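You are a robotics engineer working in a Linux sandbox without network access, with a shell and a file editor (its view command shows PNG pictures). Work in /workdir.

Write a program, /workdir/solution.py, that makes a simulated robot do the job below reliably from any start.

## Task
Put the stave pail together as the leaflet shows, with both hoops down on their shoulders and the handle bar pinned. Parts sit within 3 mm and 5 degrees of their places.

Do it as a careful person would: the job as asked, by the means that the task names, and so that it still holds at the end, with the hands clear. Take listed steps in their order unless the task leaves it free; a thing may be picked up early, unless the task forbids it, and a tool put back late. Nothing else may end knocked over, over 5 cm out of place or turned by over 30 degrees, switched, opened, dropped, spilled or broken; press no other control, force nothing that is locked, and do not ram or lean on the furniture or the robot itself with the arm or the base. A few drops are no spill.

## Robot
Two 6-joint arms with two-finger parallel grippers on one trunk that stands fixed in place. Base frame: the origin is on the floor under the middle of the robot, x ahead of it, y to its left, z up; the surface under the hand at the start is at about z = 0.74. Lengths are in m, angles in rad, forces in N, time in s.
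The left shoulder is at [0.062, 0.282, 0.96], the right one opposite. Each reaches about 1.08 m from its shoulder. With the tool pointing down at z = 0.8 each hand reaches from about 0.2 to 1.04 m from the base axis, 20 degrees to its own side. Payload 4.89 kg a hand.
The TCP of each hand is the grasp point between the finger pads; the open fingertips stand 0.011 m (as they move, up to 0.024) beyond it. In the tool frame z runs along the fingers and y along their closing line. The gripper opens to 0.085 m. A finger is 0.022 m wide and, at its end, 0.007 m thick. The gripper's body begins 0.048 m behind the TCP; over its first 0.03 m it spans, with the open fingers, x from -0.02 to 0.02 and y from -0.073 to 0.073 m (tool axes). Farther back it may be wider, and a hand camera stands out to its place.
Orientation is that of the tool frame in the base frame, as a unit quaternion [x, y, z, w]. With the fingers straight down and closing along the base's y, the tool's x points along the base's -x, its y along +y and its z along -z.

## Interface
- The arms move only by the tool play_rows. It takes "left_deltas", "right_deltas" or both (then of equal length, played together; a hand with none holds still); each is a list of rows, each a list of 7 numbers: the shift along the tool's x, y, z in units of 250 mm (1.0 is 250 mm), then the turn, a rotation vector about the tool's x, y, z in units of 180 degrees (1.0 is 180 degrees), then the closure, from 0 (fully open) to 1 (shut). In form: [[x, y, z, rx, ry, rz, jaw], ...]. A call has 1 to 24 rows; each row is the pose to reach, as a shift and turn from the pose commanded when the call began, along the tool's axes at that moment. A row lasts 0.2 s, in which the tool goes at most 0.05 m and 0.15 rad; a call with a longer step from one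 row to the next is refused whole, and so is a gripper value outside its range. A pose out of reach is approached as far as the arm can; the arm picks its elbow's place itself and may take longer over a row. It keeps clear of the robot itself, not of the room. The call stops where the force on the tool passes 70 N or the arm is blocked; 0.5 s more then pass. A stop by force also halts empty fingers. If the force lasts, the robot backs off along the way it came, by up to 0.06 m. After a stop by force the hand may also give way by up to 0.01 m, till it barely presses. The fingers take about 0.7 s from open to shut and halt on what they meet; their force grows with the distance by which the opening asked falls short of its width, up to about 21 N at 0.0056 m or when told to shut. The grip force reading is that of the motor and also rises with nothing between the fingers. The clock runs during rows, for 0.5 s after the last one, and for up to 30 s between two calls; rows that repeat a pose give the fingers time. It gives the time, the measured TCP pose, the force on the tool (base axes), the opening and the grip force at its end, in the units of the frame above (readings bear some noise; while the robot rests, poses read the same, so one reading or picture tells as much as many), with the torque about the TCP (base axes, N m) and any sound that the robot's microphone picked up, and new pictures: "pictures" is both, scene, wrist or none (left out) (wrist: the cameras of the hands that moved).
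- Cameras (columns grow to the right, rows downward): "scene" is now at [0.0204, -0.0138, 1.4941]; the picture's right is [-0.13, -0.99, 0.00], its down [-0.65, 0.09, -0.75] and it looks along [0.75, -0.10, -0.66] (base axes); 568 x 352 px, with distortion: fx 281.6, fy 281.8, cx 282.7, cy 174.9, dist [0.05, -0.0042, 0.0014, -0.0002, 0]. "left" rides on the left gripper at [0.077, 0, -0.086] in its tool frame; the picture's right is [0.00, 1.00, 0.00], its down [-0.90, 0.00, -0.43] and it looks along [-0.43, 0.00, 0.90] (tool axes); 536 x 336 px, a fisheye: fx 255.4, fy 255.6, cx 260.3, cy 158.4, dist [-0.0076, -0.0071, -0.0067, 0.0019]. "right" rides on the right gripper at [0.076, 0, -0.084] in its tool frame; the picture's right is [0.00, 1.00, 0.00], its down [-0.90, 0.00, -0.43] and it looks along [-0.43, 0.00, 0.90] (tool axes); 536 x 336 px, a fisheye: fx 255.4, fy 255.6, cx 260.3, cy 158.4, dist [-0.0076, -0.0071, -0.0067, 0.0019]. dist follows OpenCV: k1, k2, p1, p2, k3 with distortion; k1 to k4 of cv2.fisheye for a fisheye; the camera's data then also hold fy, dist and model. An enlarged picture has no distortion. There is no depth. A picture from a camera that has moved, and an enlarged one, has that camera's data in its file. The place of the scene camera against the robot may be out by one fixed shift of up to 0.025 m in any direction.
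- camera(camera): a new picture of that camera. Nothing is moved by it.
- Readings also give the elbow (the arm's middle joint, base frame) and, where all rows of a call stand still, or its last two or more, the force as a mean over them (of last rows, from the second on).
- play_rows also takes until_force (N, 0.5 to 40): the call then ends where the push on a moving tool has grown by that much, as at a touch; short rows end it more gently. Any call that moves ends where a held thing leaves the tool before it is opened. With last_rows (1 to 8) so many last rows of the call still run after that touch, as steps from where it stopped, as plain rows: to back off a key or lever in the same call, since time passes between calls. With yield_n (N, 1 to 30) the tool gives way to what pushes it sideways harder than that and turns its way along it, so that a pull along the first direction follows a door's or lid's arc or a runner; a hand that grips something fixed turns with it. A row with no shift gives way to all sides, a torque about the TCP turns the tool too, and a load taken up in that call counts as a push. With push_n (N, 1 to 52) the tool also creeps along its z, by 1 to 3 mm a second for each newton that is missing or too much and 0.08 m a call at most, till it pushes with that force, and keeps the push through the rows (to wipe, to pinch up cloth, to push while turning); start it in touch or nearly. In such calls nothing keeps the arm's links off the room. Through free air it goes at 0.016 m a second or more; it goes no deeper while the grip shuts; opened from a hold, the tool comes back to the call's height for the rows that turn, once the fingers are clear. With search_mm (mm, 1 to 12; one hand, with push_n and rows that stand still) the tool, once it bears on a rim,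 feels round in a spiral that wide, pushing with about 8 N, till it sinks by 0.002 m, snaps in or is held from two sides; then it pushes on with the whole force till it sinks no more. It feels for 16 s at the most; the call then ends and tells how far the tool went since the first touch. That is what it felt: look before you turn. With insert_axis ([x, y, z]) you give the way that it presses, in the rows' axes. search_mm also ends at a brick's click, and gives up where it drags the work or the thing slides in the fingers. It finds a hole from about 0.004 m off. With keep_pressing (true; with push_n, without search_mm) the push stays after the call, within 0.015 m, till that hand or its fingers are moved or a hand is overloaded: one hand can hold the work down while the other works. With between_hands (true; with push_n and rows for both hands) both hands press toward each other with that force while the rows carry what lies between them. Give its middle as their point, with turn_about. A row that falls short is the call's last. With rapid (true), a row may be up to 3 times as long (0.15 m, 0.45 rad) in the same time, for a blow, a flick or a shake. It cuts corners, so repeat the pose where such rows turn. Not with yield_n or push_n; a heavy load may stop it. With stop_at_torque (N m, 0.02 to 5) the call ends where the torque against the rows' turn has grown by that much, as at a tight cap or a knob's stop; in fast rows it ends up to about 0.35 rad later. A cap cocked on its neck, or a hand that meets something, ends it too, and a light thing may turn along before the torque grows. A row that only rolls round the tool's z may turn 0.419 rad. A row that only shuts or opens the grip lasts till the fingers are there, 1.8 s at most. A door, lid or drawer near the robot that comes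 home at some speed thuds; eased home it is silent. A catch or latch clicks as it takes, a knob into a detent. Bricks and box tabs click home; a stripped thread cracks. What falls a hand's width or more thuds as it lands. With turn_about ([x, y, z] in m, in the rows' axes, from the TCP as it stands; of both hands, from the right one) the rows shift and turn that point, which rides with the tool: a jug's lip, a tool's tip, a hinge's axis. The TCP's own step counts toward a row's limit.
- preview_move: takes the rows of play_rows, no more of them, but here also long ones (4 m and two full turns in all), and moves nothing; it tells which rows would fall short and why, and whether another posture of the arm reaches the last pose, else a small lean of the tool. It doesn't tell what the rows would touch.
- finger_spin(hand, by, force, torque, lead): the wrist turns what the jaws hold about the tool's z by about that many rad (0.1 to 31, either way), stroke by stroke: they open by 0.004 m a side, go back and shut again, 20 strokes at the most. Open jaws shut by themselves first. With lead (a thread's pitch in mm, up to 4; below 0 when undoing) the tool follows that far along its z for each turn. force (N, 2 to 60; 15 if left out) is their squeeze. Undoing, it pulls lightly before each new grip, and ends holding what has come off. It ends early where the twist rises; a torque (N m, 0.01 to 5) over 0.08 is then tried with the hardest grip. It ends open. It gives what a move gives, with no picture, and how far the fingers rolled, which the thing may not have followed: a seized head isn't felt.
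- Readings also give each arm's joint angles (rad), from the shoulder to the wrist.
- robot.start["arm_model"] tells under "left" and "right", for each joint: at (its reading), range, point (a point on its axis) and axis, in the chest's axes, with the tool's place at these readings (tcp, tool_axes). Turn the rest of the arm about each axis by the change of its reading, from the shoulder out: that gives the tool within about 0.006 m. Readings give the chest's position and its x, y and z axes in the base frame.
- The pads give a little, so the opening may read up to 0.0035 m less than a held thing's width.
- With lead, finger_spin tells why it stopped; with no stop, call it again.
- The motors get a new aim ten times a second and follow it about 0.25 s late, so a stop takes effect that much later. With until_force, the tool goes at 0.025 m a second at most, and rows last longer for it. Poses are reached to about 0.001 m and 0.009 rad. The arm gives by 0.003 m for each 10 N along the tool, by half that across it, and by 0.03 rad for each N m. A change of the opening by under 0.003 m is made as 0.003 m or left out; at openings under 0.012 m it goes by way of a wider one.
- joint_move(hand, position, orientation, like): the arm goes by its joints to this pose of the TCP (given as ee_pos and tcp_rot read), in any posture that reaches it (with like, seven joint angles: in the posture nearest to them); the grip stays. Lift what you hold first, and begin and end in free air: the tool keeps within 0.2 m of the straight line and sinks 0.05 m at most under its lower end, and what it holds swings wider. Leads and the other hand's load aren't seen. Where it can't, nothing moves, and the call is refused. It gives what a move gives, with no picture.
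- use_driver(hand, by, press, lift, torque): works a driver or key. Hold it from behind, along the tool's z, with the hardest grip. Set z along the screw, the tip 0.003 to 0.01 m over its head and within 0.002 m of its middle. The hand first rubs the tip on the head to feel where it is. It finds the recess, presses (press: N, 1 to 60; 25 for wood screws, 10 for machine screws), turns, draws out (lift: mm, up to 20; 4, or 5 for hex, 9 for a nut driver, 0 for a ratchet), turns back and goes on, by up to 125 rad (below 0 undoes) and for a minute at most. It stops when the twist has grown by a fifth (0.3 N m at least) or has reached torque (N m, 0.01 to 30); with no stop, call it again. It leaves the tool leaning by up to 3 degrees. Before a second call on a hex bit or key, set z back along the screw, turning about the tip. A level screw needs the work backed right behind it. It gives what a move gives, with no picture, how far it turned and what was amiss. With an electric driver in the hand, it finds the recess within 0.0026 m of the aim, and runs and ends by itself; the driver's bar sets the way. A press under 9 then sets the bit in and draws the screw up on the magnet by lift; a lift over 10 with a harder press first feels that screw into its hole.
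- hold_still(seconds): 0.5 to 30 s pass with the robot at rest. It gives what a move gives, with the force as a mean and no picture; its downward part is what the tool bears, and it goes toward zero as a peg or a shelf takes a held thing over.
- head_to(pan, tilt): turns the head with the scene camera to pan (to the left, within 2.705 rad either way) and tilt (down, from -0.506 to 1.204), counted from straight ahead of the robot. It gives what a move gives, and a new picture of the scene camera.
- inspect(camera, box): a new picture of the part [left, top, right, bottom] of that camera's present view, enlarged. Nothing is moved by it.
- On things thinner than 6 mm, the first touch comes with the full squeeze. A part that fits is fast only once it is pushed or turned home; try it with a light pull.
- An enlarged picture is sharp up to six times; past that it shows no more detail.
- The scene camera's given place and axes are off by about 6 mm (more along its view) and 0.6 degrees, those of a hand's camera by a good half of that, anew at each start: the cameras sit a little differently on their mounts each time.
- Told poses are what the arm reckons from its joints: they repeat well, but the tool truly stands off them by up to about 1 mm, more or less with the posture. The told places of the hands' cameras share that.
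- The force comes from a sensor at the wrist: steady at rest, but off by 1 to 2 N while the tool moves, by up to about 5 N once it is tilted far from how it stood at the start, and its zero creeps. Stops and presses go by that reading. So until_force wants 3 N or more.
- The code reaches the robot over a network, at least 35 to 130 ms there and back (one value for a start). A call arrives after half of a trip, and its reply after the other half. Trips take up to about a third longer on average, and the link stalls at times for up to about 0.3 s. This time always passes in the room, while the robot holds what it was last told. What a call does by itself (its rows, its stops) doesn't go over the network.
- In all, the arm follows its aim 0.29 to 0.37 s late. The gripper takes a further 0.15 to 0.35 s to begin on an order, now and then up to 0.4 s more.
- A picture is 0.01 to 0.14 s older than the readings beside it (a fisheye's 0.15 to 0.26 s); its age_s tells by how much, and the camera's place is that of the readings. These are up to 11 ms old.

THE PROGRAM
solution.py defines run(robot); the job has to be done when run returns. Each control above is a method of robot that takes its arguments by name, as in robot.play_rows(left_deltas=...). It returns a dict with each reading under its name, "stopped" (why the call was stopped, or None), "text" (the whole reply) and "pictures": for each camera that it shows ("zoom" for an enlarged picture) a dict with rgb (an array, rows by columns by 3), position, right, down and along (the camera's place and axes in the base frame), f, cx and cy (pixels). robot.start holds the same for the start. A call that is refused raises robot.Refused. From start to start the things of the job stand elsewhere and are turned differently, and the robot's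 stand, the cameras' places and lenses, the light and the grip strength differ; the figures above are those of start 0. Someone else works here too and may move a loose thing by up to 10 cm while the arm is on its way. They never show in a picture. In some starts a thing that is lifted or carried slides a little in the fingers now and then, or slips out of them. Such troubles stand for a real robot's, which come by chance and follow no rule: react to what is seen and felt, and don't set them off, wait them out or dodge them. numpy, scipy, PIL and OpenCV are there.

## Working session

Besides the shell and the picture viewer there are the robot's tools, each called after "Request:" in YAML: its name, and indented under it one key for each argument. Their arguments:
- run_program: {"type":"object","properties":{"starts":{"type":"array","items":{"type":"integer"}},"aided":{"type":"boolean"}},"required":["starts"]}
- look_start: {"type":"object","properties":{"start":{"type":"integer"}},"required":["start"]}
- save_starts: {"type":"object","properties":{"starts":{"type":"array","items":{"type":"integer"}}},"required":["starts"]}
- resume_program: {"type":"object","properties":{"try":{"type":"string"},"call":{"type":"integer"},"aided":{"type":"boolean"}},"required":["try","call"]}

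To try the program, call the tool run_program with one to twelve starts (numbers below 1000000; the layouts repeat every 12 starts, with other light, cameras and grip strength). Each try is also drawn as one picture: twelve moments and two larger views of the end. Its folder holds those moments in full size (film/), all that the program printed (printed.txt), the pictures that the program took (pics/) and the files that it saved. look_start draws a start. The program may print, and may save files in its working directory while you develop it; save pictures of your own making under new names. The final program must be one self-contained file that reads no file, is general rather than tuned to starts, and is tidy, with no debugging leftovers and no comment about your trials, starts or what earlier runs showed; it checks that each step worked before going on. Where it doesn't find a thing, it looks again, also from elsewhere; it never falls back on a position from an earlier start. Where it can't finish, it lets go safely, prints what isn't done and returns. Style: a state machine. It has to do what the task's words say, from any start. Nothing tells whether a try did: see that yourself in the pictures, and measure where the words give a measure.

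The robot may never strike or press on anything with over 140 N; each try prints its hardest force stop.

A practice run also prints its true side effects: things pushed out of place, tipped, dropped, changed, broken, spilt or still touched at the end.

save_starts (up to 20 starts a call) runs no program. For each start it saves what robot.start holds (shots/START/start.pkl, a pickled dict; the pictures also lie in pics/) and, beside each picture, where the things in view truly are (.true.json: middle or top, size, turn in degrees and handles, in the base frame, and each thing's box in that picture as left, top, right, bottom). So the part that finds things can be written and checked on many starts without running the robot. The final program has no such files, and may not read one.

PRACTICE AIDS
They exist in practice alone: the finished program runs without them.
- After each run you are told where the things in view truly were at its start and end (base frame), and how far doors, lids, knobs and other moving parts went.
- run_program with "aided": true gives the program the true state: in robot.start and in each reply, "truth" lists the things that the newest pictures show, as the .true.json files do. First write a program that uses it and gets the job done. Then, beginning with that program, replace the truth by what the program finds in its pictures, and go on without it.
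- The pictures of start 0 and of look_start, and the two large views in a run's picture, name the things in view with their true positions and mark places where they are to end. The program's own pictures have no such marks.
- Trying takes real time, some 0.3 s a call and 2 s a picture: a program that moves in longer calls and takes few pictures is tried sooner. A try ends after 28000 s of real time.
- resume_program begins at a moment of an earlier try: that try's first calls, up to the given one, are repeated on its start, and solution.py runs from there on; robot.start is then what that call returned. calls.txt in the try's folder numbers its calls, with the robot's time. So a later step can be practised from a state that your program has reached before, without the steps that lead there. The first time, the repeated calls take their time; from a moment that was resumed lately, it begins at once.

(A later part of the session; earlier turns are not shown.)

```bash
cd /workdir; cat src/a_geom.py src/b_camera.py src/c_shapes.py
```

```text
import contextlib
import copy
import functools
import itertools
import math

import cv2
import numpy as np
from scipy import ndimage, optimize
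from scipy.sparse import csgraph
from scipy.spatial import ConvexHull, cKDTree
from scipy.spatial.transform import Rotation

# ---------------------------------------------------------------- geometry

EX, EY, EZ = np.eye(3)
DOWN = np.diag([-1.0, 1.0, -1.0])


def unit(v):
    v = np.asarray(v, float)
    return v / (np.linalg.norm(v, axis=-1, keepdims=True) + 1e-12)


def rot(vec):
    return cv2.Rodrigues(np.asarray(vec, float).reshape(3, 1))[0]


def rotvec(R):
    return Rotation.from_matrix(R).as_rotvec()


def pose(p=(0, 0, 0), R=None):
    T = np.eye(4)
    T[:3, 3] = p
    if R is not None:
        T[:3, :3] = R
    return T


def turned(vec):
    return pose(R=rot(vec))


def inv(T):
    return pose(-T[:3, :3].T @ T[:3, 3], T[:3, :3].T)


def apply(T, pts):
    return pts @ T[:3, :3].T + T[:3, 3]


def shifted(T, d):
    return pose(T[:3, 3] + d, T[:3, :3])


def nudged(T, d):
    """T moved by the twist d (shift, then rotation vector) in its own axes."""
    return T @ pose(d[:3], rot(d[3:]))


def twist(A, B):
    D = inv(A) @ B
    return np.r_[D[:3, 3], rotvec(D[:3, :3])]


def gap(A, B):
    d = twist(A, B)
    return np.linalg.norm(d[:3]), np.linalg.norm(d[3:])


def between(A, B, t):
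    return nudged(A, twist(A, B) * t)


def frame(z, x):
    z = unit(z)
    x = unit(x - z * (x @ z))
    return np.column_stack([x, np.cross(z, x), z])


def heading(a):
    return np.array([math.cos(a), math.sin(a), 0.0])


def yaw_of(T):
    return math.atan2(T[1, 0], T[0, 0])


def tilt_of(T):
    return math.acos(np.clip(T[2, 2], -1, 1))


def wrap(a, period=2 * math.pi):
    return (a + period / 2) % period - period / 2


def lattice(rectangle, step):
    """Points in x and y that fill a rectangle, given by its least and greatest corner."""
    return np.mgrid[tuple(slice(low, high, step) for low, high in np.transpose(rectangle))].reshape(2, -1).T


def axis_turns(axis, angles):
    return Rotation.from_rotvec(np.outer(angles, axis)).as_matrix()


# -------------------------------------------------------------- kinematics

LEAST_BEND = 0.25


class Kinematics:
    """Closed-form model of one arm; the right arm is the left one's mirror image."""

    JOINTS = [0, 1, 3, 4, 5, 6]

    def __init__(self, model, chest):
        point = np.array(model["point"])[self.JOINTS]
        axis = np.array(model["axis"])[self.JOINTS]
        side = axis[1]
        flat = lambda v: np.linalg.norm(v - side * (v @ side))
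        self.chest = chest
        self.sign = math.copysign(1.0, point[0, 1])
        self.mirror = np.array([1.0, self.sign, 1.0])
        self.base = np.r_[point[0, :2], point[1, 2]] * self.mirror
        self.upper = flat(point[2] - point[1])
        self.fore = flat(point[3] - point[2])
        self.offset = abs((point[4] - point[0]) @ side)
        self.knuckle = (point[5] - point[4]) @ axis[4] * self.sign
        self.hand = abs((np.array(model["tcp"]) - point[4]) @ axis[5])
        self.limits = np.array(model["range"])[self.JOINTS]

    def forward(self, q):
        """Tool poses and link points (shoulder, elbow, three wrist joints) for rows of joint angles."""
        q = np.atleast_2d(q)
        swing = axis_turns(EZ, -q[:, 0])
        ex, ey = swing[:, :, 0], swing[:, :, 1]
        up = lambda a: ex * np.sin(a)[:, None] + EZ * np.cos(a)[:, None]
        pitch = q[:, 1] + q[:, 2] - q[:, 3]
        R = swing @ axis_turns(EY, pitch) @ axis_turns(EX, q[:, 4] - math.pi / 2) @ axis_turns(EZ, q[:, 5]) @ DOWN
        elbow = self.base + self.upper * up(q[:, 1])
        wrist1 = elbow + self.fore * up(q[:, 1] + q[:, 2])
        wrist2 = wrist1 - self.offset * ey
        wrist3 = wrist2 + self.knuckle * up(pitch + math.pi / 2)
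        T = np.tile(np.eye(4), (len(q), 1, 1))
        T[:, :3, 3] = (wrist3 + self.hand * R[:, :, 2]) * self.mirror
        T[:, :3, :3] = R * np.outer(self.mirror, self.mirror)
        links = np.stack([np.broadcast_to(self.base, elbow.shape), elbow, wrist1, wrist2, wrist3], 1)
        return self.chest @ T, apply(self.chest, links * self.mirror)

    def inverse(self, T, least_bend=LEAST_BEND):
        """Joint angles for tool poses, and for each whether it is comfortably within reach."""
        T = inv(self.chest) @ np.reshape(T, (-1, 4, 4))
        R = T[:, :3, :3] * np.outer(self.mirror, self.mirror)
        w = T[:, :3, 3] * self.mirror - self.hand * R[:, :, 2] - self.base
        rho = np.maximum(np.hypot(w[:, 0], w[:, 1]), self.offset + 1e-6)
        psi = np.arctan2(w[:, 1], w[:, 0]) + np.arcsin(self.offset / rho)
        local = axis_turns(EZ, -psi) @ R
        z = local[:, :, 2]
        q5 = np.arccos(np.clip(-z[:, 1], -1, 1))
        pitch = np.arctan2(-z[:, 0], -z[:, 2])
        roll = axis_turns(EX, math.pi / 2 - q5) @ axis_turns(EY, -pitch) @ local @ DOWN
        out = np.sqrt(rho ** 2 - self.offset ** 2) - self.knuckle * np.cos(pitch)
        up = w[:, 2] + self.knuckle * np.sin(pitch)
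        bend = (out ** 2 + up ** 2 - self.upper ** 2 - self.fore ** 2) / (2 * self.upper * self.fore)
        q3 = np.arccos(np.clip(bend, -1, 1))
        q2 = np.arctan2(out, up) - np.arctan2(self.fore * np.sin(q3), self.upper + self.fore * np.cos(q3))
        q = np.column_stack([-psi, q2, q3, q2 + q3 - pitch, q5, np.arctan2(roll[:, 1, 0], roll[:, 0, 0])])
        ok = np.all((q > self.limits[:, 0] + 0.06) & (q < self.limits[:, 1] - 0.06), 1)
        return q, ok & (q3 > least_bend) & (np.sin(q5) > 0.3)
from a_geom import *  # dev

# ----------------------------------------------------------------- cameras

TABLE_COLOUR = np.array([100.0, 122.0, 106.0])


class View:
    """One picture with its lens and place, and the robot's own parts that may show in it."""

    def __init__(self, picture, mount, hands=(), balls=()):
        self.rgb = picture["rgb"]
        self.told = pose(picture["position"], tidy(np.array([picture[k] for k in ("right", "down", "along")]).T))
        self.focal = np.array([picture["f"], picture.get("fy", picture["f"])])
        self.centre = np.array([picture["cx"], picture["cy"]]) - 0.5
        self.model = picture.get("model")
        self.dist = picture.get("dist")
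        self.mount = mount
        self.jitter = Correction(0.0007, 0.001)
        self.hands, self.balls = hands, balls
        self.size = np.array(self.rgb.shape[1::-1])
        self.cache = {}

    @property
    def pose(self):
        return self.told @ self.mount.T @ self.jitter.T

    def pixels(self, c):
        """Pixels of points given in the camera's own axes."""
        if self.model == "fisheye":
            r = np.hypot(c[..., 0], c[..., 1]) + 1e-9
            t = np.arctan2(r, c[..., 2])
            k, s = self.dist, np.minimum(t * t, 1.6)
            scale = t * (1 + s * (k[0] + s * (k[1] + s * (k[2] + s * k[3])))) / r
            return c[..., :2] * scale[..., None] * self.focal + self.centre
        n = c[..., :2] / np.maximum(c[..., 2:], 1e-3)
        if self.model == "radial":
            k, x, y = self.dist, n[..., 0], n[..., 1]
            s = np.minimum(x * x + y * y, 4)
            g = 1 + s * (k[0] + s * (k[1] + s * k[4]))
            n = np.stack([x * g + 2 * k[2] * x * y + k[3] * (s + 2 * x * x),
                          y * g + k[2] * (s + 2 * y * y) + 2 * k[3] * x * y], -1)
        return n * self.focal + self.centre

    def project(self, pts):
        return self.pixels(apply(inv(self.pose), pts))

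    def rays(self, px):
        n = (np.asarray(px, float) - self.centre) / self.focal
        if self.model == "fisheye":
            r = np.linalg.norm(n, axis=-1) + 1e-9
            t, k = r, self.dist
            for _ in range(4):
                s = np.minimum(t * t, 1.6)
                t = r / (1 + s * (k[0] + s * (k[1] + s * (k[2] + s * k[3]))))
            c = np.concatenate([n * (np.sin(t) / r)[..., None], np.cos(t)[..., None]], -1)
        else:
            c = np.concatenate([n, np.ones_like(n[..., :1])], -1)
            for _ in range(5 if self.model else 0):
                c[..., :2] += (px - self.pixels(c)) / self.focal
        return unit(c) @ self.pose[:3, :3].T

    def on_plane(self, px, z):
        d, o = self.rays(px), self.pose[:3, 3]
        return o + d * ((z - o[2]) / np.minimum(d[..., 2], -1e-3))[..., None]

    def inside(self, px, margin=0):
        return np.all((px >= margin) & (px <= self.size - 1 - margin), -1)


def tidy(R):
    u, _, vt = np.linalg.svd(R)
    return u @ vt


class Correction:
    """A small unknown error in a camera's told place, and how large it is likely to be."""

    def __init__(self, shift, turn):
        self.T = np.eye(4)
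        self.spread = (shift,) * 3 + (turn,) * 3


class Mount(Correction):
    """What all pictures of one camera share."""

    def __init__(self, shift, turn):
        super().__init__(shift, turn)
        self.table_colour = TABLE_COLOUR


def sample(image, px, mode=cv2.INTER_LINEAR, outside=0):
    flat = np.asarray(px, np.float32).reshape(-1, 2)
    padded = np.zeros((-(-max(len(flat), 1) // 512) * 512, 2), np.float32)
    padded[:len(flat)] = flat
    out = cv2.remap(image, padded.reshape(-1, 512, 2), None, mode, borderValue=(outside,) * 4)
    return out.reshape((-1,) + image.shape[2:])[:len(flat)].reshape(px.shape[:-1] + image.shape[2:])
from b_camera import *  # dev

# ------------------------------------------------------- shapes of the parts

MM = 0.001
FACETS = 12
FACET = 2 * math.pi / FACETS
APOTHEM = 64.0 * MM                                  # pail's axis to a seated stave's inner face
STAVE_RADII = np.array([80.0, 77.3, 74.5]) * MM      # outer face: foot, middle and top section
SHOULDERS = np.array([42.0, 88.0]) * MM
STAVE_LENGTH = {"short": 120 * MM, "long": 178 * MM}
EYE_Z, EYE = 157 * MM, 15.2 * MM                     # the square hole of a long stave
RIM_FOOT, FLOOR, PLATE_EDGE, PLATE_TOP, RIM_TOP = np.array([4.0, 14.0, 24.0, 26.3, 27.9]) * MM
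PLATE_FLAT, PLATE, RIM = np.array([61.9, 63.7, 82.6]) * MM
HOOPS = {"wide": [80.1 * MM, 24 * MM], "narrow": [77.7 * MM, 15 * MM]}     # outer radius, height
HOOP_WALL = 1.3 * MM
BAR_SIDE, BAR_END, BAR_NECK, BAR_HOLE = np.array([14.0, 97.3, -82.2, 81.2]) * MM
PIN_SHAFT, PIN_HEAD, PIN_R, PIN_HEAD_R = np.array([27.0, 26.0, 2.9, 6.8]) * MM
RACK = np.array([92.6, 59.2, 9, 19.5, 52.75, 27.75, 3.5]) * MM
BLOCK = np.array([20.2, 22.0]) * MM
LEAFLET = np.array([420, 148.5, 261, 200]) * MM


class Shape:
    """A solid made of convex pieces: edge samples for fitting, planes for hiding, points for clearance."""

    def __init__(self, pieces, step=4 * MM, edges=True):
        self.pieces = [np.asarray(p, float) for p in pieces]
        hulls = [ConvexHull(p) for p in self.pieces]
        planes = [np.unique(np.round(h.equations, 6), axis=0) for h in hulls]
        most = max(len(p) for p in planes)
        self.planes = np.array([np.vstack([p] + [p[:1]] * (most - len(p))) for p in planes])
        corners = np.vstack(self.pieces)
        self.low, self.high = corners.min(0), corners.max(0)
        self.middle = (self.low + self.high) / 2
        self.radius = np.linalg.norm(corners - self.middle, axis=1).max()
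        self.axis = np.eye(3)[np.argmax(self.high - self.low)]
        self.edges = np.zeros((0, 13))
        skin = []
        for i, hull in enumerate(hulls):
            skin.append(hull_skin(hull, step))
            if edges:
                rows = hull_edges(hull, step)
                buried = np.delete(self.depths(rows[:, :3]), i, 1) < 0.2 * MM
                self.edges = np.vstack([self.edges, rows[~buried.any(1)]])
        skin = np.vstack(skin)
        self.skin = thinned(skin, 0.7 * step)
        self.sparse = thinned(skin, 7 * MM)

    def depths(self, pts):
        """For each point and piece, how far outside it the point lies (negative inside)."""
        flat = self.planes.reshape(-1, 4)
        return (pts @ flat[:, :3].T + flat[:, 3]).reshape(len(pts), *self.planes.shape[:2]).max(2)

    def hides(self, eye, pts, grow):
        """Whether the solid, grown by `grow`, lies between the eye and each point."""
        flat = self.planes.reshape(-1, 4)
        start = flat[:, :3] @ eye + flat[:, 3] - grow
        rate = (pts - eye) @ flat[:, :3].T
        t = -start / np.where(np.abs(rate) < 1e-9, 1e-9, rate)
        size = (len(pts),) + self.planes.shape[:2]
        enter = np.where(rate < 0, t, 0.0).reshape(size).max(2)
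        leave = np.where(rate >= 0, t, 1.0).reshape(size).min(2)
        return (enter < np.minimum(leave, 1.0)).any(1)

    def add_line(self, a, b, n1, n2, crease=0.0, step=4 * MM):
        self.edges = np.vstack([self.edges, edge_rows(np.array(a, float), np.array(b, float), n1, n2, crease, step)])

    def add_circle(self, centre, radius, up, out, crease=0.0, count=72):
        """An edge round z whose faces look along z by `up` and away from the axis by `out`."""
        a = (np.arange(count) + 0.5) * 2 * math.pi / count
        r = np.column_stack([np.cos(a), np.sin(a), 0 * a])
        rows = np.column_stack([centre + radius * r, np.cross(EZ, r), 0 * r + up * EZ, out * r, 0 * a + crease])
        self.edges = np.vstack([self.edges, rows])


def thinned(pts, step):
    return pts[np.unique(np.round(pts / step), axis=0, return_index=True)[1]]


def edge_rows(a, b, n1, n2, crease, step):
    """Samples along an edge: point, direction, both faces' normals, weight where it is no outline."""
    count = max(1, round(np.linalg.norm(b - a) / step))
    t = (np.arange(count)[:, None] + 0.5) / count
    return np.hstack([a + t * (b - a), np.tile(np.r_[unit(b - a), n1, n2, crease], (count, 1))])


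def hull_edges(hull, step):
    rows = []
    for i, (corners, others) in enumerate(zip(hull.simplices, hull.neighbors)):
        for k, j in enumerate(others):
            n1, n2 = hull.equations[i, :3], hull.equations[j, :3]
            a, b = hull.points[np.delete(corners, k)]
            if j > i and n1 @ n2 < 0.9998 and np.linalg.norm(a - b) > 0.6 * step:
                rows.append(edge_rows(a, b, n1, n2, 0.0, step))
    return np.vstack(rows + [np.zeros((0, 13))])


def hull_skin(hull, step):
    pts = [hull.points]
    for a, b, c in hull.points[hull.simplices]:
        n = int(max(np.linalg.norm(b - a), np.linalg.norm(c - a), np.linalg.norm(c - b)) / (0.7 * step)) + 1
        u, v = np.nonzero(np.add.outer(np.arange(n + 1), np.arange(n + 1)) <= n)
        pts.append(a + np.outer(u / n, b - a) + np.outer(v / n, c - a))
    return np.vstack(pts)


def cuboid(x, y, z):
    return np.array([[a, b, c] for a in x for b in y for c in z], float)


def bevelled(corners, bevel):
    inward = bevel * np.sign(corners.mean(0) - corners)
    return np.vstack([corners + inward * (1 - axis) for axis in np.eye(3)])


def layers(*rings):
    """Corners of a convex piece from (outline in x and y, z) pairs."""
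    return np.vstack([np.column_stack([ring, np.full(len(ring), z)]) for ring, z in rings])


def polygon(radius, count, turn=0.0):
    a = turn + np.arange(count) * 2 * math.pi / count
    return radius * np.column_stack([np.cos(a), np.sin(a)])


def ring_pieces(outer, inner, z0, z1, count=18):
    o, i = polygon(outer, count), polygon(inner, count)
    quads = [np.array([o[k - 1], o[k], i[k], i[k - 1]]) for k in range(count)]
    return [layers((q, z0), (q, z1)) for q in quads]


def stave_outline(radius, inset=0.0, seam=0.2 * MM):
    half = FACET / 2
    side = seam + inset
    a = np.linspace(-1, 1, 5) * (half - side / radius)
    arc = np.column_stack([np.sin(a), np.cos(a)]) * (radius - inset) - [0, APOTHEM]
    x = (APOTHEM + inset / 2) * math.tan(half) - side
    return np.vstack([arc, [[x, inset / 2], [-x, inset / 2]]])


def stave_shape(kind):
    """x across, y from the inner face outward, z from the foot up."""
    top = STAVE_LENGTH[kind]
    foot, waist, neck = (stave_outline(r) for r in STAVE_RADII)
    shape = Shape([layers((stave_outline(STAVE_RADII[0], 1.6 * MM), 0), (foot, 2 * MM), (foot, SHOULDERS[0])),
                   layers((waist, SHOULDERS[0]), (waist, SHOULDERS[1])),
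                   layers((neck, SHOULDERS[1]), (neck, top - 4.5 * MM), (stave_outline(STAVE_RADII[2], 2 * MM), top))])
    e = shape.edges
    step = (np.abs(e[:, 2, None] - SHOULDERS).min(1) < 0.1 * MM) & (e[:, 1] > 8 * MM)
    e[step, 12] = 1.0
    if kind == "long":
        h = EYE / 2
        for y, n in ((0.0, -EY), (STAVE_RADII[2] - APOTHEM - 0.3 * MM, EY)):
            for s in (-1, 1):
                shape.add_line((s * h, y, EYE_Z - h), (s * h, y, EYE_Z + h), n, n, 1.0, 3 * MM)
                shape.add_line((-h, y, EYE_Z + s * h), (h, y, EYE_Z + s * h), n, n, 1.0, 3 * MM)
    return shape


def bottom_shape():
    corner = 1 / math.cos(FACET / 2)
    plate, top = polygon(PLATE * corner, FACETS, FACET / 2), polygon(PLATE_FLAT * corner, FACETS, FACET / 2)
    disc = polygon(RIM - MM, 18)
    core = layers((plate, FLOOR), (plate, PLATE_EDGE), (top, PLATE_TOP))
    shape = Shape([core, layers((0.9 * disc, 0), (disc, RIM_FOOT), (disc, FLOOR))]
                  + ring_pieces(RIM, RIM - HOOP_WALL, RIM_FOOT, RIM_TOP), edges=False)
    rows = hull_edges(ConvexHull(core), 5 * MM)
    rows = rows[np.abs(rows[:, 5]) < 0.1]
    rows[:, 12] = 0.5
    shape.edges = rows
    shape.add_circle(RIM_TOP * EZ, RIM, 1, 1, count=96)
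    shape.add_circle(RIM_FOOT * EZ, RIM, -1, 1, count=96)
    return shape


def hoop_shape(kind):
    radius, height = HOOPS[kind]
    shape = Shape(ring_pieces(radius, radius - HOOP_WALL, 0, height), edges=False)
    for z, up in ((height, 1), (0, -1)):
        shape.add_circle(z * EZ, radius, up, 1)
        shape.add_circle(z * EZ, radius - HOOP_WALL, up, -1)
    return shape


def bar_shape():
    """x from the head to the tip, z along the pin's hole."""
    h = BAR_SIDE / 2
    shaft = np.vstack([cuboid((BAR_NECK, BAR_END - 4.5 * MM), (-h, h), (-h, h)),
                       cuboid((BAR_END,), (-4.2 * MM, 4.2 * MM), (-4.2 * MM, 4.2 * MM))])
    shape = Shape([bevelled(cuboid((-BAR_END, BAR_NECK), (-15 * MM, 15 * MM), (-h, h)), 1.5 * MM), shaft])
    for up in (-1, 1):
        shape.add_circle(np.array([BAR_HOLE, 0, up * h]), 3.6 * MM, up, 0, 1.0, 24)
    tip = shape.edges[shape.edges[:, 0] > BAR_END - 4.5 * MM]
    shape.edges = np.vstack([shape.edges, tip, tip])
    return shape


def pin_shape():
    """z from the tip to the head."""
    disc = lambda r: polygon(r, 16)
    top = PIN_SHAFT + PIN_HEAD
    return Shape([layers((disc(1.9 * MM), 0), (disc(PIN_R), 4 * MM), (disc(PIN_R), PIN_SHAFT)),
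                  layers((disc(PIN_HEAD_R), PIN_SHAFT), (disc(PIN_HEAD_R), top - 2.5 * MM), (disc(4.7 * MM), top))],
                 step=2 * MM)


def rack_shape():
    length, width, floor, top, outer, inner, rail = RACK
    x = (-length, length)
    rails = [cuboid(x, (y - rail, y + rail), (floor, top)) for y in (-outer, -inner, inner, outer)]
    return Shape([cuboid(x, (-width, width), (0, floor))] + rails, step=5 * MM)


def leaflet_shape():
    """x from the front edge to the back; only the printed sheet has edges."""
    width, depth, height, foot = LEAFLET
    corners = [np.array([x, y, z]) for x, z in ((0, 0.003), (depth, height)) for y in (-width / 2, width / 2)]
    shape = Shape([corners + [c + [0.004, 0, -0.003] for c in corners] + list(cuboid((foot,), (-width / 2, width / 2), (0,)))],
                  step=7 * MM, edges=False)
    face = unit([-height, 0, depth])
    for i, j in ((0, 1), (1, 3), (3, 2), (2, 0)):
        shape.add_line(corners[i], corners[j], face, 0.1 * np.cross(face, unit(corners[j] - corners[i])) - face, 1.0, 8 * MM)
    return shape


def part_shapes():
    shapes = {kind: stave_shape(kind) for kind in STAVE_LENGTH}
    shapes.update({kind: hoop_shape(kind) for kind in HOOPS})
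    block = Shape([cuboid((-BLOCK[0], BLOCK[0]), (-BLOCK[0], BLOCK[0]), (0, BLOCK[1]))])
    shapes.update(bottom=bottom_shape(), bar=bar_shape(), pin=pin_shape(), rack=rack_shape(), block=block,
                  leaflet=leaflet_shape())
    return shapes


SHAPES = part_shapes()
SLENDER = ("short", "long", "bar", "pin")


class Thing:
    def __init__(self, kind, T, shape=None):
        self.kind, self.T, self.shape = kind, T, shape or SHAPES[kind]
        self.score = self.visible = 0.0
        self.misses = []

    @property
    def middle(self):
        return apply(self.T, self.shape.middle)

    @property
    def skin(self):
        return apply(self.T, self.shape.skin)

    def at(self, T):
        return Thing(self.kind, T, self.shape)


def centred(kind, middle, R):
    return Thing(kind, pose(middle - R @ SHAPES[kind].middle, R))


# -------------------------------------------------------- shape of the robot

OPEN = 85 * MM


def fingertip(width):
    """How far the fingertips stand beyond the TCP at this opening."""
    return math.sqrt((57.5 * MM) ** 2 - (min(width, OPEN) / 2 - 5.5 * MM) ** 2) - 33 * MM


def gripper_boxes(width):
    """Rows of (x0, x1, y0, y1, z0, z1) in the tool frame, for y >= 0; the pad comes first."""
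    h, tip = width / 2 / MM, fingertip(width) / MM
    return MM * np.array([
        (-11, 11, h, h + 7, tip - 38, tip),
        (-7.5, 7.5, h + 6, h + 13.5, tip - 40, tip - 5),
        (-13.5, 13.5, h + 1, h + 18, tip - 50, tip - 38),
        (-14, 14, h + 1, h + 31, tip - 60, tip - 44),
        (-19.5, 19.5, h / 2, h + 14, -90, tip - 56),
        (-14, 14, h, min(h + 41, 75), tip - 76, tip - 58),
        (-14, 14, 0, 62 + 0.3 * h, -100, tip - 74),
        (-19.5, 19.5, 0, 42, -100, -48),
        (-40, 40, 0, 42, -205, -88),
        (-57, -35, 0, 17, -127, -78),
        (35, 103, 0, 17, -130, -78)])


def gripper_corners(width, grow=0.0):
    """The corners of the gripper's boxes, both halves."""
    boxes = gripper_boxes(width) + grow * np.array([-1, 1] * 3)
    half = np.stack([boxes[:, [x, y, z]] for x in (0, 1) for y in (2, 3) for z in (4, 5)], 1)
    return np.vstack([half, half * [1, -1, 1]])


@functools.lru_cache(maxsize=None)
def gripper_skin(millimetres):
    hulls = [ConvexHull(corners) for corners in gripper_corners(millimetres * MM)]
    return thinned(np.vstack([hull_skin(hull, 7 * MM) for hull in hulls]), 4 * MM)


def gripper_gaps(local, width):
    """Distances from points in the tool frame to the gripper, negative inside it."""
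    boxes = gripper_boxes(width)
    p = np.stack([local[..., 0], np.abs(local[..., 1]), local[..., 2]], -1)[..., None, :]
    d = np.maximum(boxes[:, 0::2] - p, p - boxes[:, 1::2])
    return (np.sqrt((np.maximum(d, 0) ** 2).sum(-1)) + np.minimum(d.max(-1), 0)).min(-1)


TRUNK, TRUNK_RADIUS = np.outer(np.arange(0.6, 1.6, 0.12), EZ), 0.15
BALL_RADII = np.array([0.065] * 6 + [0.068] * 2 + [0.048] * 7 + [0.058] * 5)


def arm_balls(links):
    """Centres of the balls that cover an arm, for rows of link points."""
    shoulder, elbow, first, second, third = np.moveaxis(links, -2, 0)
    inward = second - first
    row = lambda a, b, ts: [a + t * (b - a) for t in ts]
    return np.stack(row(shoulder + inward, elbow + inward, np.linspace(0, 1, 6)) + [elbow + inward / 2]
                    + row(elbow, first, np.arange(8) / 8) + row(first, second, (0, 0.5))
                    + row(second, third, (0, 0.5, 1)), -2)
```

```bash
cd /workdir; cat src/d_fit.py src/e_motion.py
```

```text
from c_shapes import *  # dev

# ------------------------------------------------------------------ colours

WOOD, PINE, RED, TABLE = range(4)


def ramp(v, low, high):
    return np.clip((v - low) / (high - low), 0, 1)


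def cached(function):
    def lookup(view):
        if function.__name__ not in view.cache:
            view.cache[function.__name__] = function(view)
        return view.cache[function.__name__]
    return lookup


def balanced(view):
    """The picture's red, green and blue with colour cast and brightness set by the green of the table."""
    rgb = cv2.GaussianBlur(view.rgb.astype(np.float32), (0, 0), 0.7)
    if "gain" not in view.cache:
        thin = rgb[::3, ::3].reshape(-1, 3) + 6
        r, g, b = np.log(thin).T
        green = (r - g < 0.08) & (g > b) & (g > 4.1) & (2 * g - r - b > 0.13)
        if green.mean() > 0.08:
            view.mount.table_colour = np.median(thin[green], 0) - 6
        view.cache["gain"] = (TABLE_COLOUR / view.mount.table_colour).astype(np.float32)
    return cv2.split(rgb * view.cache["gain"])


@cached
def colours(view):
    """Per pixel, from 0 to 255: any wood, pale wood, red, table."""
    r, g, b = balanced(view)
    glare = ramp(cv2.blur(view.rgb[..., 0], (3, 3)).astype(np.float32), 232, 248)
    r = r + glare * np.maximum(g + 0.6 * (g - b) - r, 0)
    wood = ramp((r - b) / (r + b + 20), 0.09, 0.17) * ramp((r - g) / (r + g + 20), -0.01, 0.02)
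    hue = (g - b) / np.maximum(r - b, 8)
    pine = wood * ((1 - glare) * ramp(hue - 0.001 * (np.clip(r, 110, 215) - 200), 0.52, 0.58) + glare * ramp(g, 140, 160))
    red = ramp((r - g) / (r + g + 20), 0.14, 0.2) * ramp(hue, 0.27, 0.2)
    table = ramp((g - r) / (r + g + 20), 0.01, 0.04) * ramp((g - b) / (g + b + 20), -0.005, 0.02)
    return (255 * cv2.merge([wood, pine, red, table])).astype(np.uint8)


@cached
def contrast(view):
    """Channels, in sixteenths, in which a part's edge stands out and a shadow's edge hardly does."""
    r, g, b = balanced(view)
    return (16 * cv2.merge([0.13 * (r + g + b), r - g, 0.8 * (g - b)])).astype(np.int16)


@cached
def unmasked(view):
    """255 where the camera sees past the robot itself and inside its image circle."""
    mask = np.full(view.rgb.shape[:2], 255, np.uint8)
    if view.model == "fisheye":
        lit = (cv2.blur(view.rgb, (3, 3)).max(2) > 14).astype(np.uint8)
        v, u = np.indices(mask.shape)
        rim = np.hypot(u - view.centre[0], v - view.centre[1]) > 0.9 * view.focal[0]
        mask[rim & (cv2.erode(lit, np.ones((7, 7))) == 0)] = 0
    eye, along = view.pose[:3, 3], view.pose[:3, 2]
    solids = [apply(tool, corners) for tool, width in view.hands for corners in gripper_corners(width, 0.7 * MM)]
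    for centre, radius in view.balls:
        solids.append(centre + polygon(radius, 12) @ frame(centre - eye, view.pose[:3, 0])[:, :2].T)
    for corners in solids:
        if (unit(corners - eye) @ along).min() > 0.15:
            paint(mask, view, corners, 0)
    return mask


def paint(image, view, corners, value):
    px = np.clip(view.project(corners), -4000, 4000)
    cv2.fillConvexPoly(image, cv2.convexHull(np.round(px * 8).astype(np.int32)), value, shift=3)


def silhouette(view, things):
    mask = np.zeros(view.rgb.shape[:2], np.uint8)
    for thing in things:
        for piece in thing.shape.pieces:
            paint(mask, view, apply(thing.T, piece), 1)
    return mask


# -------------------------------------------------------------- edge fitting

def hidden_by(things, eye, pts, grow=0.7 * MM):
    hidden = np.zeros(len(pts), bool)
    if len(things) and len(pts):
        sight = unit(pts - eye)
        to = np.array([t.middle for t in things]) - eye
        miss = (to * to).sum(1) - (sight @ to.T) ** 2
        near = miss < np.array([t.shape.radius + grow for t in things]) ** 2
        for k in np.nonzero(near.any(0))[0]:
            rows = np.nonzero(near[:, k] & ~hidden)[0]
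            back = inv(things[k].T)
            hidden[rows] = things[k].shape.hides(apply(back, eye), apply(back, pts[rows]), grow)
    return hidden


class Outline:
    """The edge samples of a thing that one view can see."""

    def __init__(self, thing, view, others):
        self.thing, self.view = thing, view
        eye = view.pose[:3, 3]
        local = apply(inv(thing.T), eye)
        e = thing.shape.edges
        sight = unit(local - e[:, :3])
        a, b = (e[:, 6:9] * sight).sum(1), (e[:, 9:12] * sight).sum(1)
        rim = a * b < 0
        keep = rim | ((e[:, 12] > 0) & (np.maximum(a, b) > 0.2))
        keep &= np.abs((e[:, 3:6] * sight).sum(1)) < 0.97
        e, rim, sight = e[keep], rim[keep], sight[keep]
        world = apply(thing.T, e[:, :3])
        px = view.project(world)
        rows = np.nonzero(view.inside(px, 4) & ((world - eye) @ view.pose[:3, 2] > 0.03))[0]
        if len(rows):
            rows = rows[sample(unmasked(view), px[rows]) > 250]
            rows = rows[~thing.shape.hides(local, e[rows, :3] + 2 * MM * sight[rows], -0.3 * MM)]
            rows = rows[~hidden_by(others, eye, world[rows] + 1.5 * MM * unit(eye - world[rows]))]
        self.edges, self.rim = e[rows], rim[rows]
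        self.weight = np.where(self.rim, 1.0, self.edges[:, 12])
        self.scale = np.linalg.norm(thing.middle - eye) / view.focal[0]

    def __len__(self):
        return len(self.edges)

    def locate(self):
        """Pixels, outward normals and the normal shift in pixels per metre in the camera's axes."""
        to_camera = inv(self.view.pose) @ self.thing.T
        R = to_camera[:3, :3]
        c = apply(to_camera, self.edges[:, :3])
        px = self.view.pixels(c[:, None] + 1e-4 * np.vstack([np.zeros(3), np.eye(3)]))
        slope = (px[:, 1:] - px[:, :1]) * 1e4
        along = unit(np.einsum("nk,nkj->nj", self.edges[:, 3:6] @ R.T, slope))
        normal = along[:, ::-1] * [1, -1]
        rate = np.einsum("nkj,nj->nk", slope, normal)
        sign = np.where((rate * ((self.edges[:, 6:9] + self.edges[:, 9:12]) @ R.T)).sum(1) < 0, -1.0, 1.0)[:, None]
        return c, px[:, 0], normal * sign, rate * sign

    def search(self, reach):
        """Look along each sample's normal for the picture's edge: offset in pixels and how clear it is."""
        c, px, normal, rate = self.locate()
        n = int(np.clip(math.ceil(reach / self.scale), 2, 30))
        line = px[:, None] + np.arange(-n - 2, n + 3)[None, :, None] * normal[:, None]
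        side = normal[:, None, ::-1] * [1.0, -1.0]
        image = contrast(self.view)
        profile = (sample(image, line + side) + sample(image, line - side)).astype(np.float32) / 16
        strength = np.linalg.norm(profile[:, 2:] - profile[:, :-2], axis=2) / 4
        free = sample(unmasked(self.view), line) > 250
        strength *= free[:, 2:] & free[:, :-2]
        mid, before, after = strength[:, 1:-1], strength[:, :-2], strength[:, 2:]
        steps = np.arange(-n, n + 1)
        own = sample(colours(self.view), line[:, 2:-2] - 2.5 * normal[:, None]) / 255
        plausible = np.where(self.rim[:, None], 1 - 0.85 * own[..., TABLE], 1.0)
        merit = np.sqrt(mid) * plausible * ((mid >= before) & (mid > after)) * np.exp(-0.6 * (steps / n) ** 2)
        best = merit.argmax(1)
        rows = np.arange(len(px))
        m, lo, hi = mid[rows, best], before[rows, best], after[rows, best]
        offset = steps[best] + np.clip(0.5 * (lo - hi) / np.minimum(lo - 2 * m + hi, -1e-6), -0.5, 0.5)
        clear = ramp(m, 1.0, 5.0) * plausible[rows, best] * (merit[rows, best] > 0)
        return c, rate, offset, clear

    def equations(self, reach, pivot):
        """Weighted rows for the thing's twist about the pivot and for the camera's twist."""
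        c, rate, offset, clear = self.search(reach)
        seen = inv(self.view.pose) @ pivot
        local = rate @ seen[:3, :3]
        J = np.hstack([local, np.cross(apply(inv(seen), c), local), -rate, -np.cross(c, rate)])
        noise = math.hypot(0.7, 0.25 * MM / self.scale)
        return J, offset, 0.25 * clear * self.weight / noise ** 2, max(reach / self.scale / 2.5, 0.8)

    def support(self, slack=1.0):
        """Per sample, from 0 to 1: whether the picture has an edge where the model has it."""
        tolerance = max(0.9, 0.6 * MM / self.scale)
        _, _, offset, clear = self.search(2.5 * tolerance * self.scale)
        return clear * np.exp(-0.5 * (offset / tolerance / slack) ** 2)


def outlines(thing, views, others=()):
    others = [o for o in others if o is not thing]
    corners = apply(thing.T, thing.shape.sparse[::8])
    found = [Outline(thing, view, others) for view in views if view.inside(view.project(corners)).any()]
    return [o for o in found if len(o) >= 4]


def judge(thing, seen):
    """Share of the visible edges that the pictures bear out."""
    thing.visible = sum(o.weight.sum() for o in seen)
    thing.score = sum(o.support() @ o.weight for o in seen) / (thing.visible + 10)
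    return thing.score


def likeness(thing, views, others):
    """A stricter score, for telling similar poses apart; faint inner edges add to it."""
    seen = outlines(thing, views, others)
    return sum((o.support(0.55) - 0.15 * ~o.rim).sum() for o in seen) / (sum(o.rim.sum() for o in seen) + 10)


FREE = (0.02, 0.02, 0.02, 0.3, 0.3, 0.3)
UPRIGHT = (0.02, 0.02, 0.006, 1e-6, 1e-6, 0.3)
FLAT = (0.02, 0.02, 1e-6, 1e-6, 1e-6, 0.3)
FIXED = (1e-6,) * 6
COARSE, FINE = (8, 5, 3, 2, 1.2), (3, 2, 1.2, 1.0)


class Unknown:
    """The pose of things that move as one: how far it may be off about a pivot, by default in base axes."""

    def __init__(self, things, spread=FREE, pivot=None):
        self.things, self.spread = things, spread
        self.start = self.pivot = pose(things[0].middle) if pivot is None else pivot

    def move(self, d):
        motion = nudged(self.pivot, d) @ inv(self.pivot)
        self.pivot = motion @ self.pivot
        for thing in self.things:
            thing.T = motion @ thing.T


def adjust(unknowns, views, others=(), reaches=COARSE, camera=None):
    """Move things onto their edges in the views. `camera` names a correction of the views to find with them."""
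    owner = {thing: i for i, unknown in enumerate(unknowns) for thing in unknown.things}
    solids = list(owner) + [o for o in others if o not in owner]
    fixes = list(dict.fromkeys(getattr(v, camera) for v in views)) if camera else []
    prior = 1 / np.concatenate([item.spread for item in unknowns + fixes] + [(1e-9,) * 6]) ** 2
    seen = {}
    for k, reach in enumerate(reaches):
        if k % 2 == 0:
            seen = {thing: outlines(thing, views, solids) for thing in owner}
        blocks = []
        for thing, i in owner.items():
            for o in seen[thing]:
                j = len(unknowns) + (fixes.index(getattr(o.view, camera)) if camera else 0)
                blocks.append((np.r_[6 * i:6 * i + 6, 6 * j:6 * j + 6],) + o.equations(reach * MM, unknowns[i].pivot))
        pull = [twist(u.pivot, u.start) for u in unknowns] + [twist(f.T, np.eye(4)) for f in fixes]
        d = robust_step(blocks, prior, np.concatenate(pull + [np.zeros(6)])).reshape(-1, 6)
        for unknown, step in zip(unknowns, d):
            unknown.move(step)
        for fix, step in zip(fixes, d[len(unknowns):]):
            fix.T = nudged(fix.T, step)
    return [judge(thing, seen[thing]) for thing in owner]


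def robust_step(blocks, prior, pull):
    """One least-squares step in which outlying edges fade out."""
    d = np.zeros(len(prior))
    for _ in range(4):
        H, g = np.diag(prior), prior * pull
        for columns, J, offset, weight, band in blocks:
            weighted = J.T * (weight / (1 + ((offset - J @ d[columns]) / band) ** 2) ** 2)
            H[np.ix_(columns, columns)] += weighted @ J
            g[columns] += weighted @ offset
        d = np.linalg.solve(H, g)
    return d


def fit(thing, views, others=(), reaches=COARSE, spread=FREE, pivot=None):
    return adjust([Unknown([thing], spread, pivot)], views, others, reaches)[0]


def fit_lengthwise(thing, views, others, spread, pivot=None):
    """Few edges hold the bar or the pin lengthwise, so it is fitted from several shifts along it."""
    start, others = thing.T, [o for o in others if o is not thing]
    guesses = [thing.at(start @ pose(shift * MM * thing.shape.axis)) for shift in (0, 3, -3, 6, -6, 10, -10)]
    for guess in guesses:
        fit(guess, views, others, FINE, spread, pivot)
    thing.T = max(guesses, key=lambda guess: likeness(guess, views, others) - 4 * gap(guess.T, start)[0]).T
from d_fit import *  # dev

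# ---------------------------------------------------------------- the robot

class Trouble(Exception):
    """A step did not go as planned; looking again may mend it."""


class Arm:
    def __init__(self, side, start):
        chest = pose(start["chest position"], tidy(np.array(start["chest axes"]).T))
        self.side = side
        self.kin = Kinematics(start["arm_model"][side], chest)
        self.base = apply(chest, self.kin.base * self.kin.mirror)
        self.opening = OPEN
        self.load = self.grip = None
        self.trail = []
        self.read(start)

    def read(self, reply):
        value = lambda name: np.array(reply[self.side + "_" + name], float)
        self.T = pose(value("ee_pos"), Rotation.from_quat(value("tcp_rot")).as_matrix())
        self.width, self.force = float(value("gripper_width")), value("force")
        self.balls = arm_balls(self.kin.forward(value("joint angles")[Kinematics.JOINTS])[1])[0]
        if self.load:
            self.load.T = self.T @ self.grip

    def reaches(self, poses):
        return self.kin.inverse(poses)[1].all()

    def joints(self, T):
        return self.kin.inverse(T)[0][0]

    def holding(self, T):
        """The tool pose that brings the load to T."""
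        return T @ inv(self.grip)


class Rig:
    """The robot's controls in terms of poses in the base frame."""

    def __init__(self, robot):
        self.robot = robot
        self.arms = [Arm(side, robot.start) for side in ("left", "right")]
        self.mounts = {"left": Mount(0.004, 0.007), "right": Mount(0.004, 0.007), "scene": Mount(0.02, 0.012)}
        self.lenses = {name: self.view(name, robot.start["pictures"][name]) for name in self.mounts}
        self.lens_poses = {arm.side: inv(arm.T) @ self.lenses[arm.side].told for arm in self.arms}

    def other(self, arm):
        return self.arms[1 - self.arms.index(arm)]

    def absorb(self, reply):
        for arm in self.arms:
            arm.read(reply)
        return reply["stopped"]

    def play(self, arm, poses, **options):
        """Run through the poses and come to rest on the last. Gives the reason of a stop, or None."""
        poses = list(poses) + [poses[-1]]
        for k in range(0, len(poses), 24):
            rows = [[*(d[:3] / 0.25), *(d[3:] / math.pi), 1 - arm.opening / OPEN]
                    for d in (twist(arm.T, T) for T in poses[k:k + 24])]
            try:
                reply = self.robot.play_rows(**{arm.side + "_deltas": np.array(rows).tolist()}, **options)
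            except self.robot.Refused as refusal:
                raise Trouble(f"a move was refused: {refusal}")
            way = [arm.T] + poses[k:k + 24]
            stop = self.absorb(reply)
            arm.trail += way[:np.argmin([np.dot(gap(T, arm.T), (1, 0.1)) for T in way]) + 1]
            if stop:
                return stop
        return None

    def run(self, arm, poses, **options):
        stop = self.play(arm, poses, **options)
        if stop:
            raise Trouble(stop)

    def slide(self, arm, *goals, step=0.02):
        """Straight lines through free air."""
        self.run(arm, straight([arm.T, *goals], step))

    def withdraw(self, arm, *goals):
        """Straight lines out into free air, from where there is no way to retrace."""
        try:
            self.slide(arm, *goals)
        finally:
            arm.trail = []

    def feel(self, arm, *goals, force=4.0, step=0.005):
        """Straight lines that end at a touch. Tells whether there was one."""
        stop = self.play(arm, straight([arm.T, *goals], step), until_force=force)
        if stop and "as much as was asked" not in stop:
            raise Trouble(stop)
        return bool(stop)

    def set_jaws(self, arm, opening):
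        arm.opening = min(opening, OPEN)
        self.play(arm, [arm.T])

    def aim_head(self, target):
        x, y, z = target - self.lenses["scene"].pose[:3, 3]
        reply = self.robot.head_to(pan=math.atan2(y, x), tilt=min(math.atan2(-z, math.hypot(x, y)), 1.2))
        self.absorb(reply)
        return self.picture("scene")

    def view(self, camera, picture):
        return View(picture, self.mounts[camera], [(arm.T, arm.width) for arm in self.arms],
                    [ball for arm in self.arms for ball in zip(arm.balls, 1.15 * BALL_RADII)])

    def picture(self, camera):
        self.lenses[camera] = self.view(camera, self.robot.camera(camera=camera)["pictures"][camera])
        return self.lenses[camera]

    def lens(self, camera):
        """The camera as it now stands, without a new picture."""
        lens = self.lenses[camera]
        for arm in self.arms:
            if arm.side == camera:
                lens.told = arm.T @ self.lens_poses[camera]
        return lens

    def zoom(self, camera, points, margin=0.012):
        """An enlarged picture of what lies round the points: a list of one view, or of none if they are out of sight."""
        lens = self.lens(camera)
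        px = lens.project(points)
        px = px[lens.inside(px) & ((points - lens.pose[:3, 3]) @ lens.pose[:3, 2] > 0)]
        if len(px) < max(1, len(points) // 5):
            return []
        border = margin * lens.focal[0] / np.linalg.norm(points.mean(0) - lens.pose[:3, 3])
        low, high = px.min(0) - border, px.max(0) + border
        half = np.minimum(np.maximum((high - low) / 2, max(high - low) / 3.2), lens.size / 2 - 1)
        half = np.maximum(half, 30)
        centre = np.clip((low + high) / 2, half, lens.size - 1 - half)
        box = np.r_[centre - half, centre + half].round().astype(int).tolist()
        view = self.view(camera, self.robot.inspect(camera=camera, box=box)["pictures"]["zoom"])
        if "gain" in lens.cache:
            view.cache["gain"] = lens.cache["gain"]
        return [view]


def straight(poses, step):
    rows = []
    for A, B in zip(poses, poses[1:]):
        shift, turn = gap(A, B)
        n = max(1, math.ceil(max(shift / step, turn / min(0.12, 6 * step))))
        rows += [between(A, B, k / n) for k in range(1, n + 1)]
    return rows


# ------------------------------------------------------- clearance and routes

class World:
    """What is known of the table and of all that is on it."""

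    def __init__(self):
        self.table_z = 0.74
        self.table = np.array([[0.0, -9.0], [9.0, 9.0]])
        self.things = []
        self.clutter = np.zeros((0, 3))

    def room_gaps(self, pts):
        """Distances to the table top and to the walls behind the table and to its right."""
        return np.minimum(pts[..., 2] - self.table_z,
                          np.minimum(self.table[1, 0] - pts[..., 0], pts[..., 1] - self.table[0, 1]) + 0.05)

    def of_kind(self, *kinds):
        return [t for t in self.things if t.kind in kinds]

    def changed(self, gone=(), come=()):
        world = copy.copy(self)
        world.things = [t for t in self.things if t not in gone] + list(come)
        return world


MARGIN = 0.025


class Space:
    """The clearance of an arm among the things. `beside` is the other arm, where it is to count."""

    def __init__(self, world, skip=(), beside=None):
        self.world = world
        clouds = [t.skin for t in world.things if t not in skip] + [world.clutter, TRUNK]
        self.balls, self.radii = TRUNK, np.full(len(TRUNK), TRUNK_RADIUS)
        if beside:
            clouds.append(apply(beside.T, gripper_skin(round(beside.width / MM))))
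            self.balls, self.radii = np.vstack([TRUNK, beside.balls]), np.r_[self.radii, BALL_RADII]
        self.points = np.vstack(clouds)
        self.tree = cKDTree(self.points, balanced_tree=False, compact_nodes=False)

    def near(self, pts, cap):
        return np.minimum(self.tree.query(pts, distance_upper_bound=cap)[0], cap)

    def load_gap(self, shape, T, cap=MARGIN):
        return self.near(apply(T, shape.sparse), cap).min()

    def hand_gap(self, T, width, cap=MARGIN):
        """The gripper against the things."""
        local = apply(inv(T), self.points)
        local = local[(local[:, 2] < 0.025 + cap) & (np.abs(local[:, 1]) < 0.075 + cap)
                      & (np.abs(local[:, 0] - 0.023) < 0.08 + cap) & (local[:, 2] > -0.205 - cap)]
        slim = (local[:, 2] > cap - 0.075) & (np.abs(local[:, 0]) > 0.02 + cap)
        return gripper_gaps(local[~slim], width).min(initial=cap)

    def arm_gaps(self, kin, q, width, cap=MARGIN):
        """For rows of joint angles: the links against everything, and the gripper against the robot."""
        T, links = kin.forward(q)
        balls = arm_balls(links)
        gaps = np.minimum(self.near(balls, cap + 0.07), self.world.room_gaps(balls)) - BALL_RADII
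        foreign = np.linalg.norm(balls[:, 1:, None] - self.balls, axis=3) - BALL_RADII[1:, None] - self.radii
        robot = np.concatenate([balls[:, :13], np.broadcast_to(self.balls, (len(T),) + self.balls.shape)], 1)
        hand = gripper_gaps((robot - T[:, None, :3, 3]) @ T[:, :3, :3], width) - np.r_[BALL_RADII[:13], self.radii]
        return np.minimum(np.minimum(gaps.min(1), foreign.min((1, 2))), np.minimum(hand.min(1), cap))

    def gaps(self, kin, q, width, carried=None):
        """For rows of joint angles: the least clearance of all, and the height of the lowest point over the table."""
        T = kin.forward(q)[0]
        place = lambda pts: pts @ T[:, :3, :3].transpose(0, 2, 1) + T[:, None, :3, 3]
        corners = gripper_corners(width)
        body = place(corners.reshape(-1, 3))
        gaps = self.arm_gaps(kin, q, width)
        if carried is not None:
            load = place(carried)
            body = np.concatenate([body, load], 1)
            robot = np.linalg.norm(load[:, ::10, None] - self.balls, axis=3) - self.radii
            gaps = np.minimum(gaps, np.minimum(self.near(load, MARGIN).min(1), robot.min((1, 2))))
        gaps = np.minimum(gaps, self.world.room_gaps(body).min(1))
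        radii = np.linalg.norm(corners[:, -1] - corners[:, 0], axis=1) / 2
        rough = (self.near(place(corners.mean(1)), MARGIN + radii.max()) - radii).min(1)
        for k in np.nonzero(rough < gaps)[0]:
            gaps[k] = min(gaps[k], self.hand_gap(T[k], width))
        return gaps, body[..., 2].min(1) - self.world.table_z


class Route:
    """A way for one arm through free air, made of straight pieces in joint space."""

    CRUISE = 0.15
    WEIGHTS = np.array([3, 3, 2.5, 1.3, 1.3, 1])

    def __init__(self, space, arm, goal):
        self.space, self.arm, self.kin = space, arm, arm.kin
        self.width = arm.width if arm.load else max(arm.width, arm.opening)
        self.carried = apply(arm.grip, arm.load.shape.sparse) if arm.load else None
        self.ends = np.array([arm.T, goal])
        self.joints = self.kin.inverse(self.ends)[0]
        self.end_gaps, self.end_heights = space.gaps(self.kin, self.joints, self.width, self.carried)

    def piece(self, a, b, fineness=0.015):
        T = self.kin.forward(np.linspace(a, b, 7))[0]
        length = sum(max(shift + 0.15 * turn, 0.3 * turn) for shift, turn in map(gap, T, T[1:]))
        return np.linspace(a, b, max(2, math.ceil(length / fineness) + 1))

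    def clear(self, q, high, widening):
        """Whether the rows keep the margin; near its ends the way may be as tight and as low as they are."""
        gaps, heights = self.space.gaps(self.kin, q, self.width, self.carried)
        away = self.kin.forward(q)[0][:, None, :3, 3] - self.ends[:, :3, 3]
        eased = np.minimum(self.end_gaps, np.maximum(self.end_gaps - 3 * MM, 0.6 * self.end_gaps)) - 0.5 * MM
        need = np.minimum((eased + widening * np.linalg.norm(away, axis=2)).min(1), MARGIN - MM)
        floor = (self.end_heights - 0.02 + 1.2 * np.linalg.norm(away[..., :2], axis=2)).min(1)
        return (gaps >= need) & ((heights >= np.minimum(floor, self.CRUISE)) | (not high))

    def waypoints(self, count):
        """The two ends, raised and drawn-in poses near them, and random postures between those."""
        raised = [shifted(T, up * EZ + back * unit((self.arm.base - T[:3, 3]) * [1, 1, 0]))
                  for T in self.ends for up in (0.06, 0.12, 0.2) for back in (0, 0.06, 0.15)]
        raised += [shifted(T, up * EZ + 0.025 * heading(a)) for T in self.ends for up in (0.05, 0.14) for a in range(6)]
        q, ok = self.kin.inverse(raised)
        pool = np.vstack([self.joints, q[ok], self.kin.inverse(home_pose(self.arm))[0]])
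        random = np.random.default_rng(count)
        a, b = pool[random.integers(len(pool), size=(2, count))]
        mixed = a + random.random((count, 6)) * (b - a) + random.normal(0, 0.15, (count, 6))
        back, ok = self.kin.inverse(self.kin.forward(mixed)[0])
        return np.vstack([pool, mixed[ok & (np.abs(back - mixed).max(1) < 0.01)]])

    def blocked(self, a, b, rules):
        """A posture on the piece that is not clear, or None."""
        rows = self.piece(a, b)
        for some in (rows[1::4], rows):
            bad = some[~self.clear(some, *rules)]
            if len(bad):
                return bad[len(bad) // 2]
        return None

    def search(self, count, patience, *rules):
        """Try the shortest chain of waypoints; a blocked piece makes all pieces that pass near there dearer."""
        q = self.waypoints(count)
        q = q[self.clear(q, *rules) | (np.arange(len(q)) < 2)]
        spans = (q - q[:, None]) * self.WEIGHTS
        lengths = np.linalg.norm(spans, axis=2) + 1e-6
        cost, tried = lengths + 0.25, np.eye(len(q), dtype=bool)
        for _ in range(patience):
            before = csgraph.dijkstra(cost, indices=1, return_predecessors=True)[1]
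            if before[0] < 0:
                break
            path = [0]
            while path[-1] != 1:
                path.append(before[path[-1]])
            untried = [(a, b) for a, b in zip(path, path[1:]) if not tried[a, b]]
            if not untried:
                return q[path]
            a, b = untried[-1]
            tried[a, b] = tried[b, a] = True
            bad = self.blocked(q[a], q[b], rules)
            if bad is not None:
                to = ((bad - q) * self.WEIGHTS)[:, None]
                share = np.clip((to * spans).sum(2) / lengths ** 2, 0, 1)[..., None]
                cost += ~tried * np.exp(-((to - share * spans) ** 2).sum(2) / 0.1)
                cost[a, b] = cost[b, a] = 0
        return None

    def rows(self):
        for attempt in ((10, 60, True, 0.08), (20, 80, False, 0.03), (120, 300, False, 0.01)):
            path = self.search(*attempt)
            if path is not None:
                break
        else:
            raise Trouble(f"the {self.arm.side} arm finds no free way")
        rows = []
        for a, b in zip(path, path[1:]):
            q = self.piece(a, b)
            T = self.kin.forward(q)[0]
            gaps = self.space.gaps(self.kin, q, self.width, self.carried)[0]
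            steps = np.array(list(map(gap, T, T[1:])))
            pace = np.clip(np.minimum(gaps[1:], gaps[:-1]) / MARGIN, 0.4, 1)
            time = np.r_[0, np.cumsum(np.maximum(steps[:, 0] / 0.042, steps[:, 1] / 0.13) / pace)]
            marks = np.linspace(0, time[-1], math.ceil(time[-1]) + 1)[1:]
            rows += list(self.kin.forward(a + np.outer(np.interp(marks, time, np.linspace(0, 1, len(q))), b - a))[0])
        return rows[:-1] + [self.ends[1]]


def home_pose(arm):
    """Drawn back and aside, so that the camera sees the middle of the table beside the fingers."""
    return pose([0.46, 0.43 * arm.kin.sign, 1.15], rot(0.3 * arm.kin.sign * EZ) @ rot(-0.2 * EY) @ DOWN)
```

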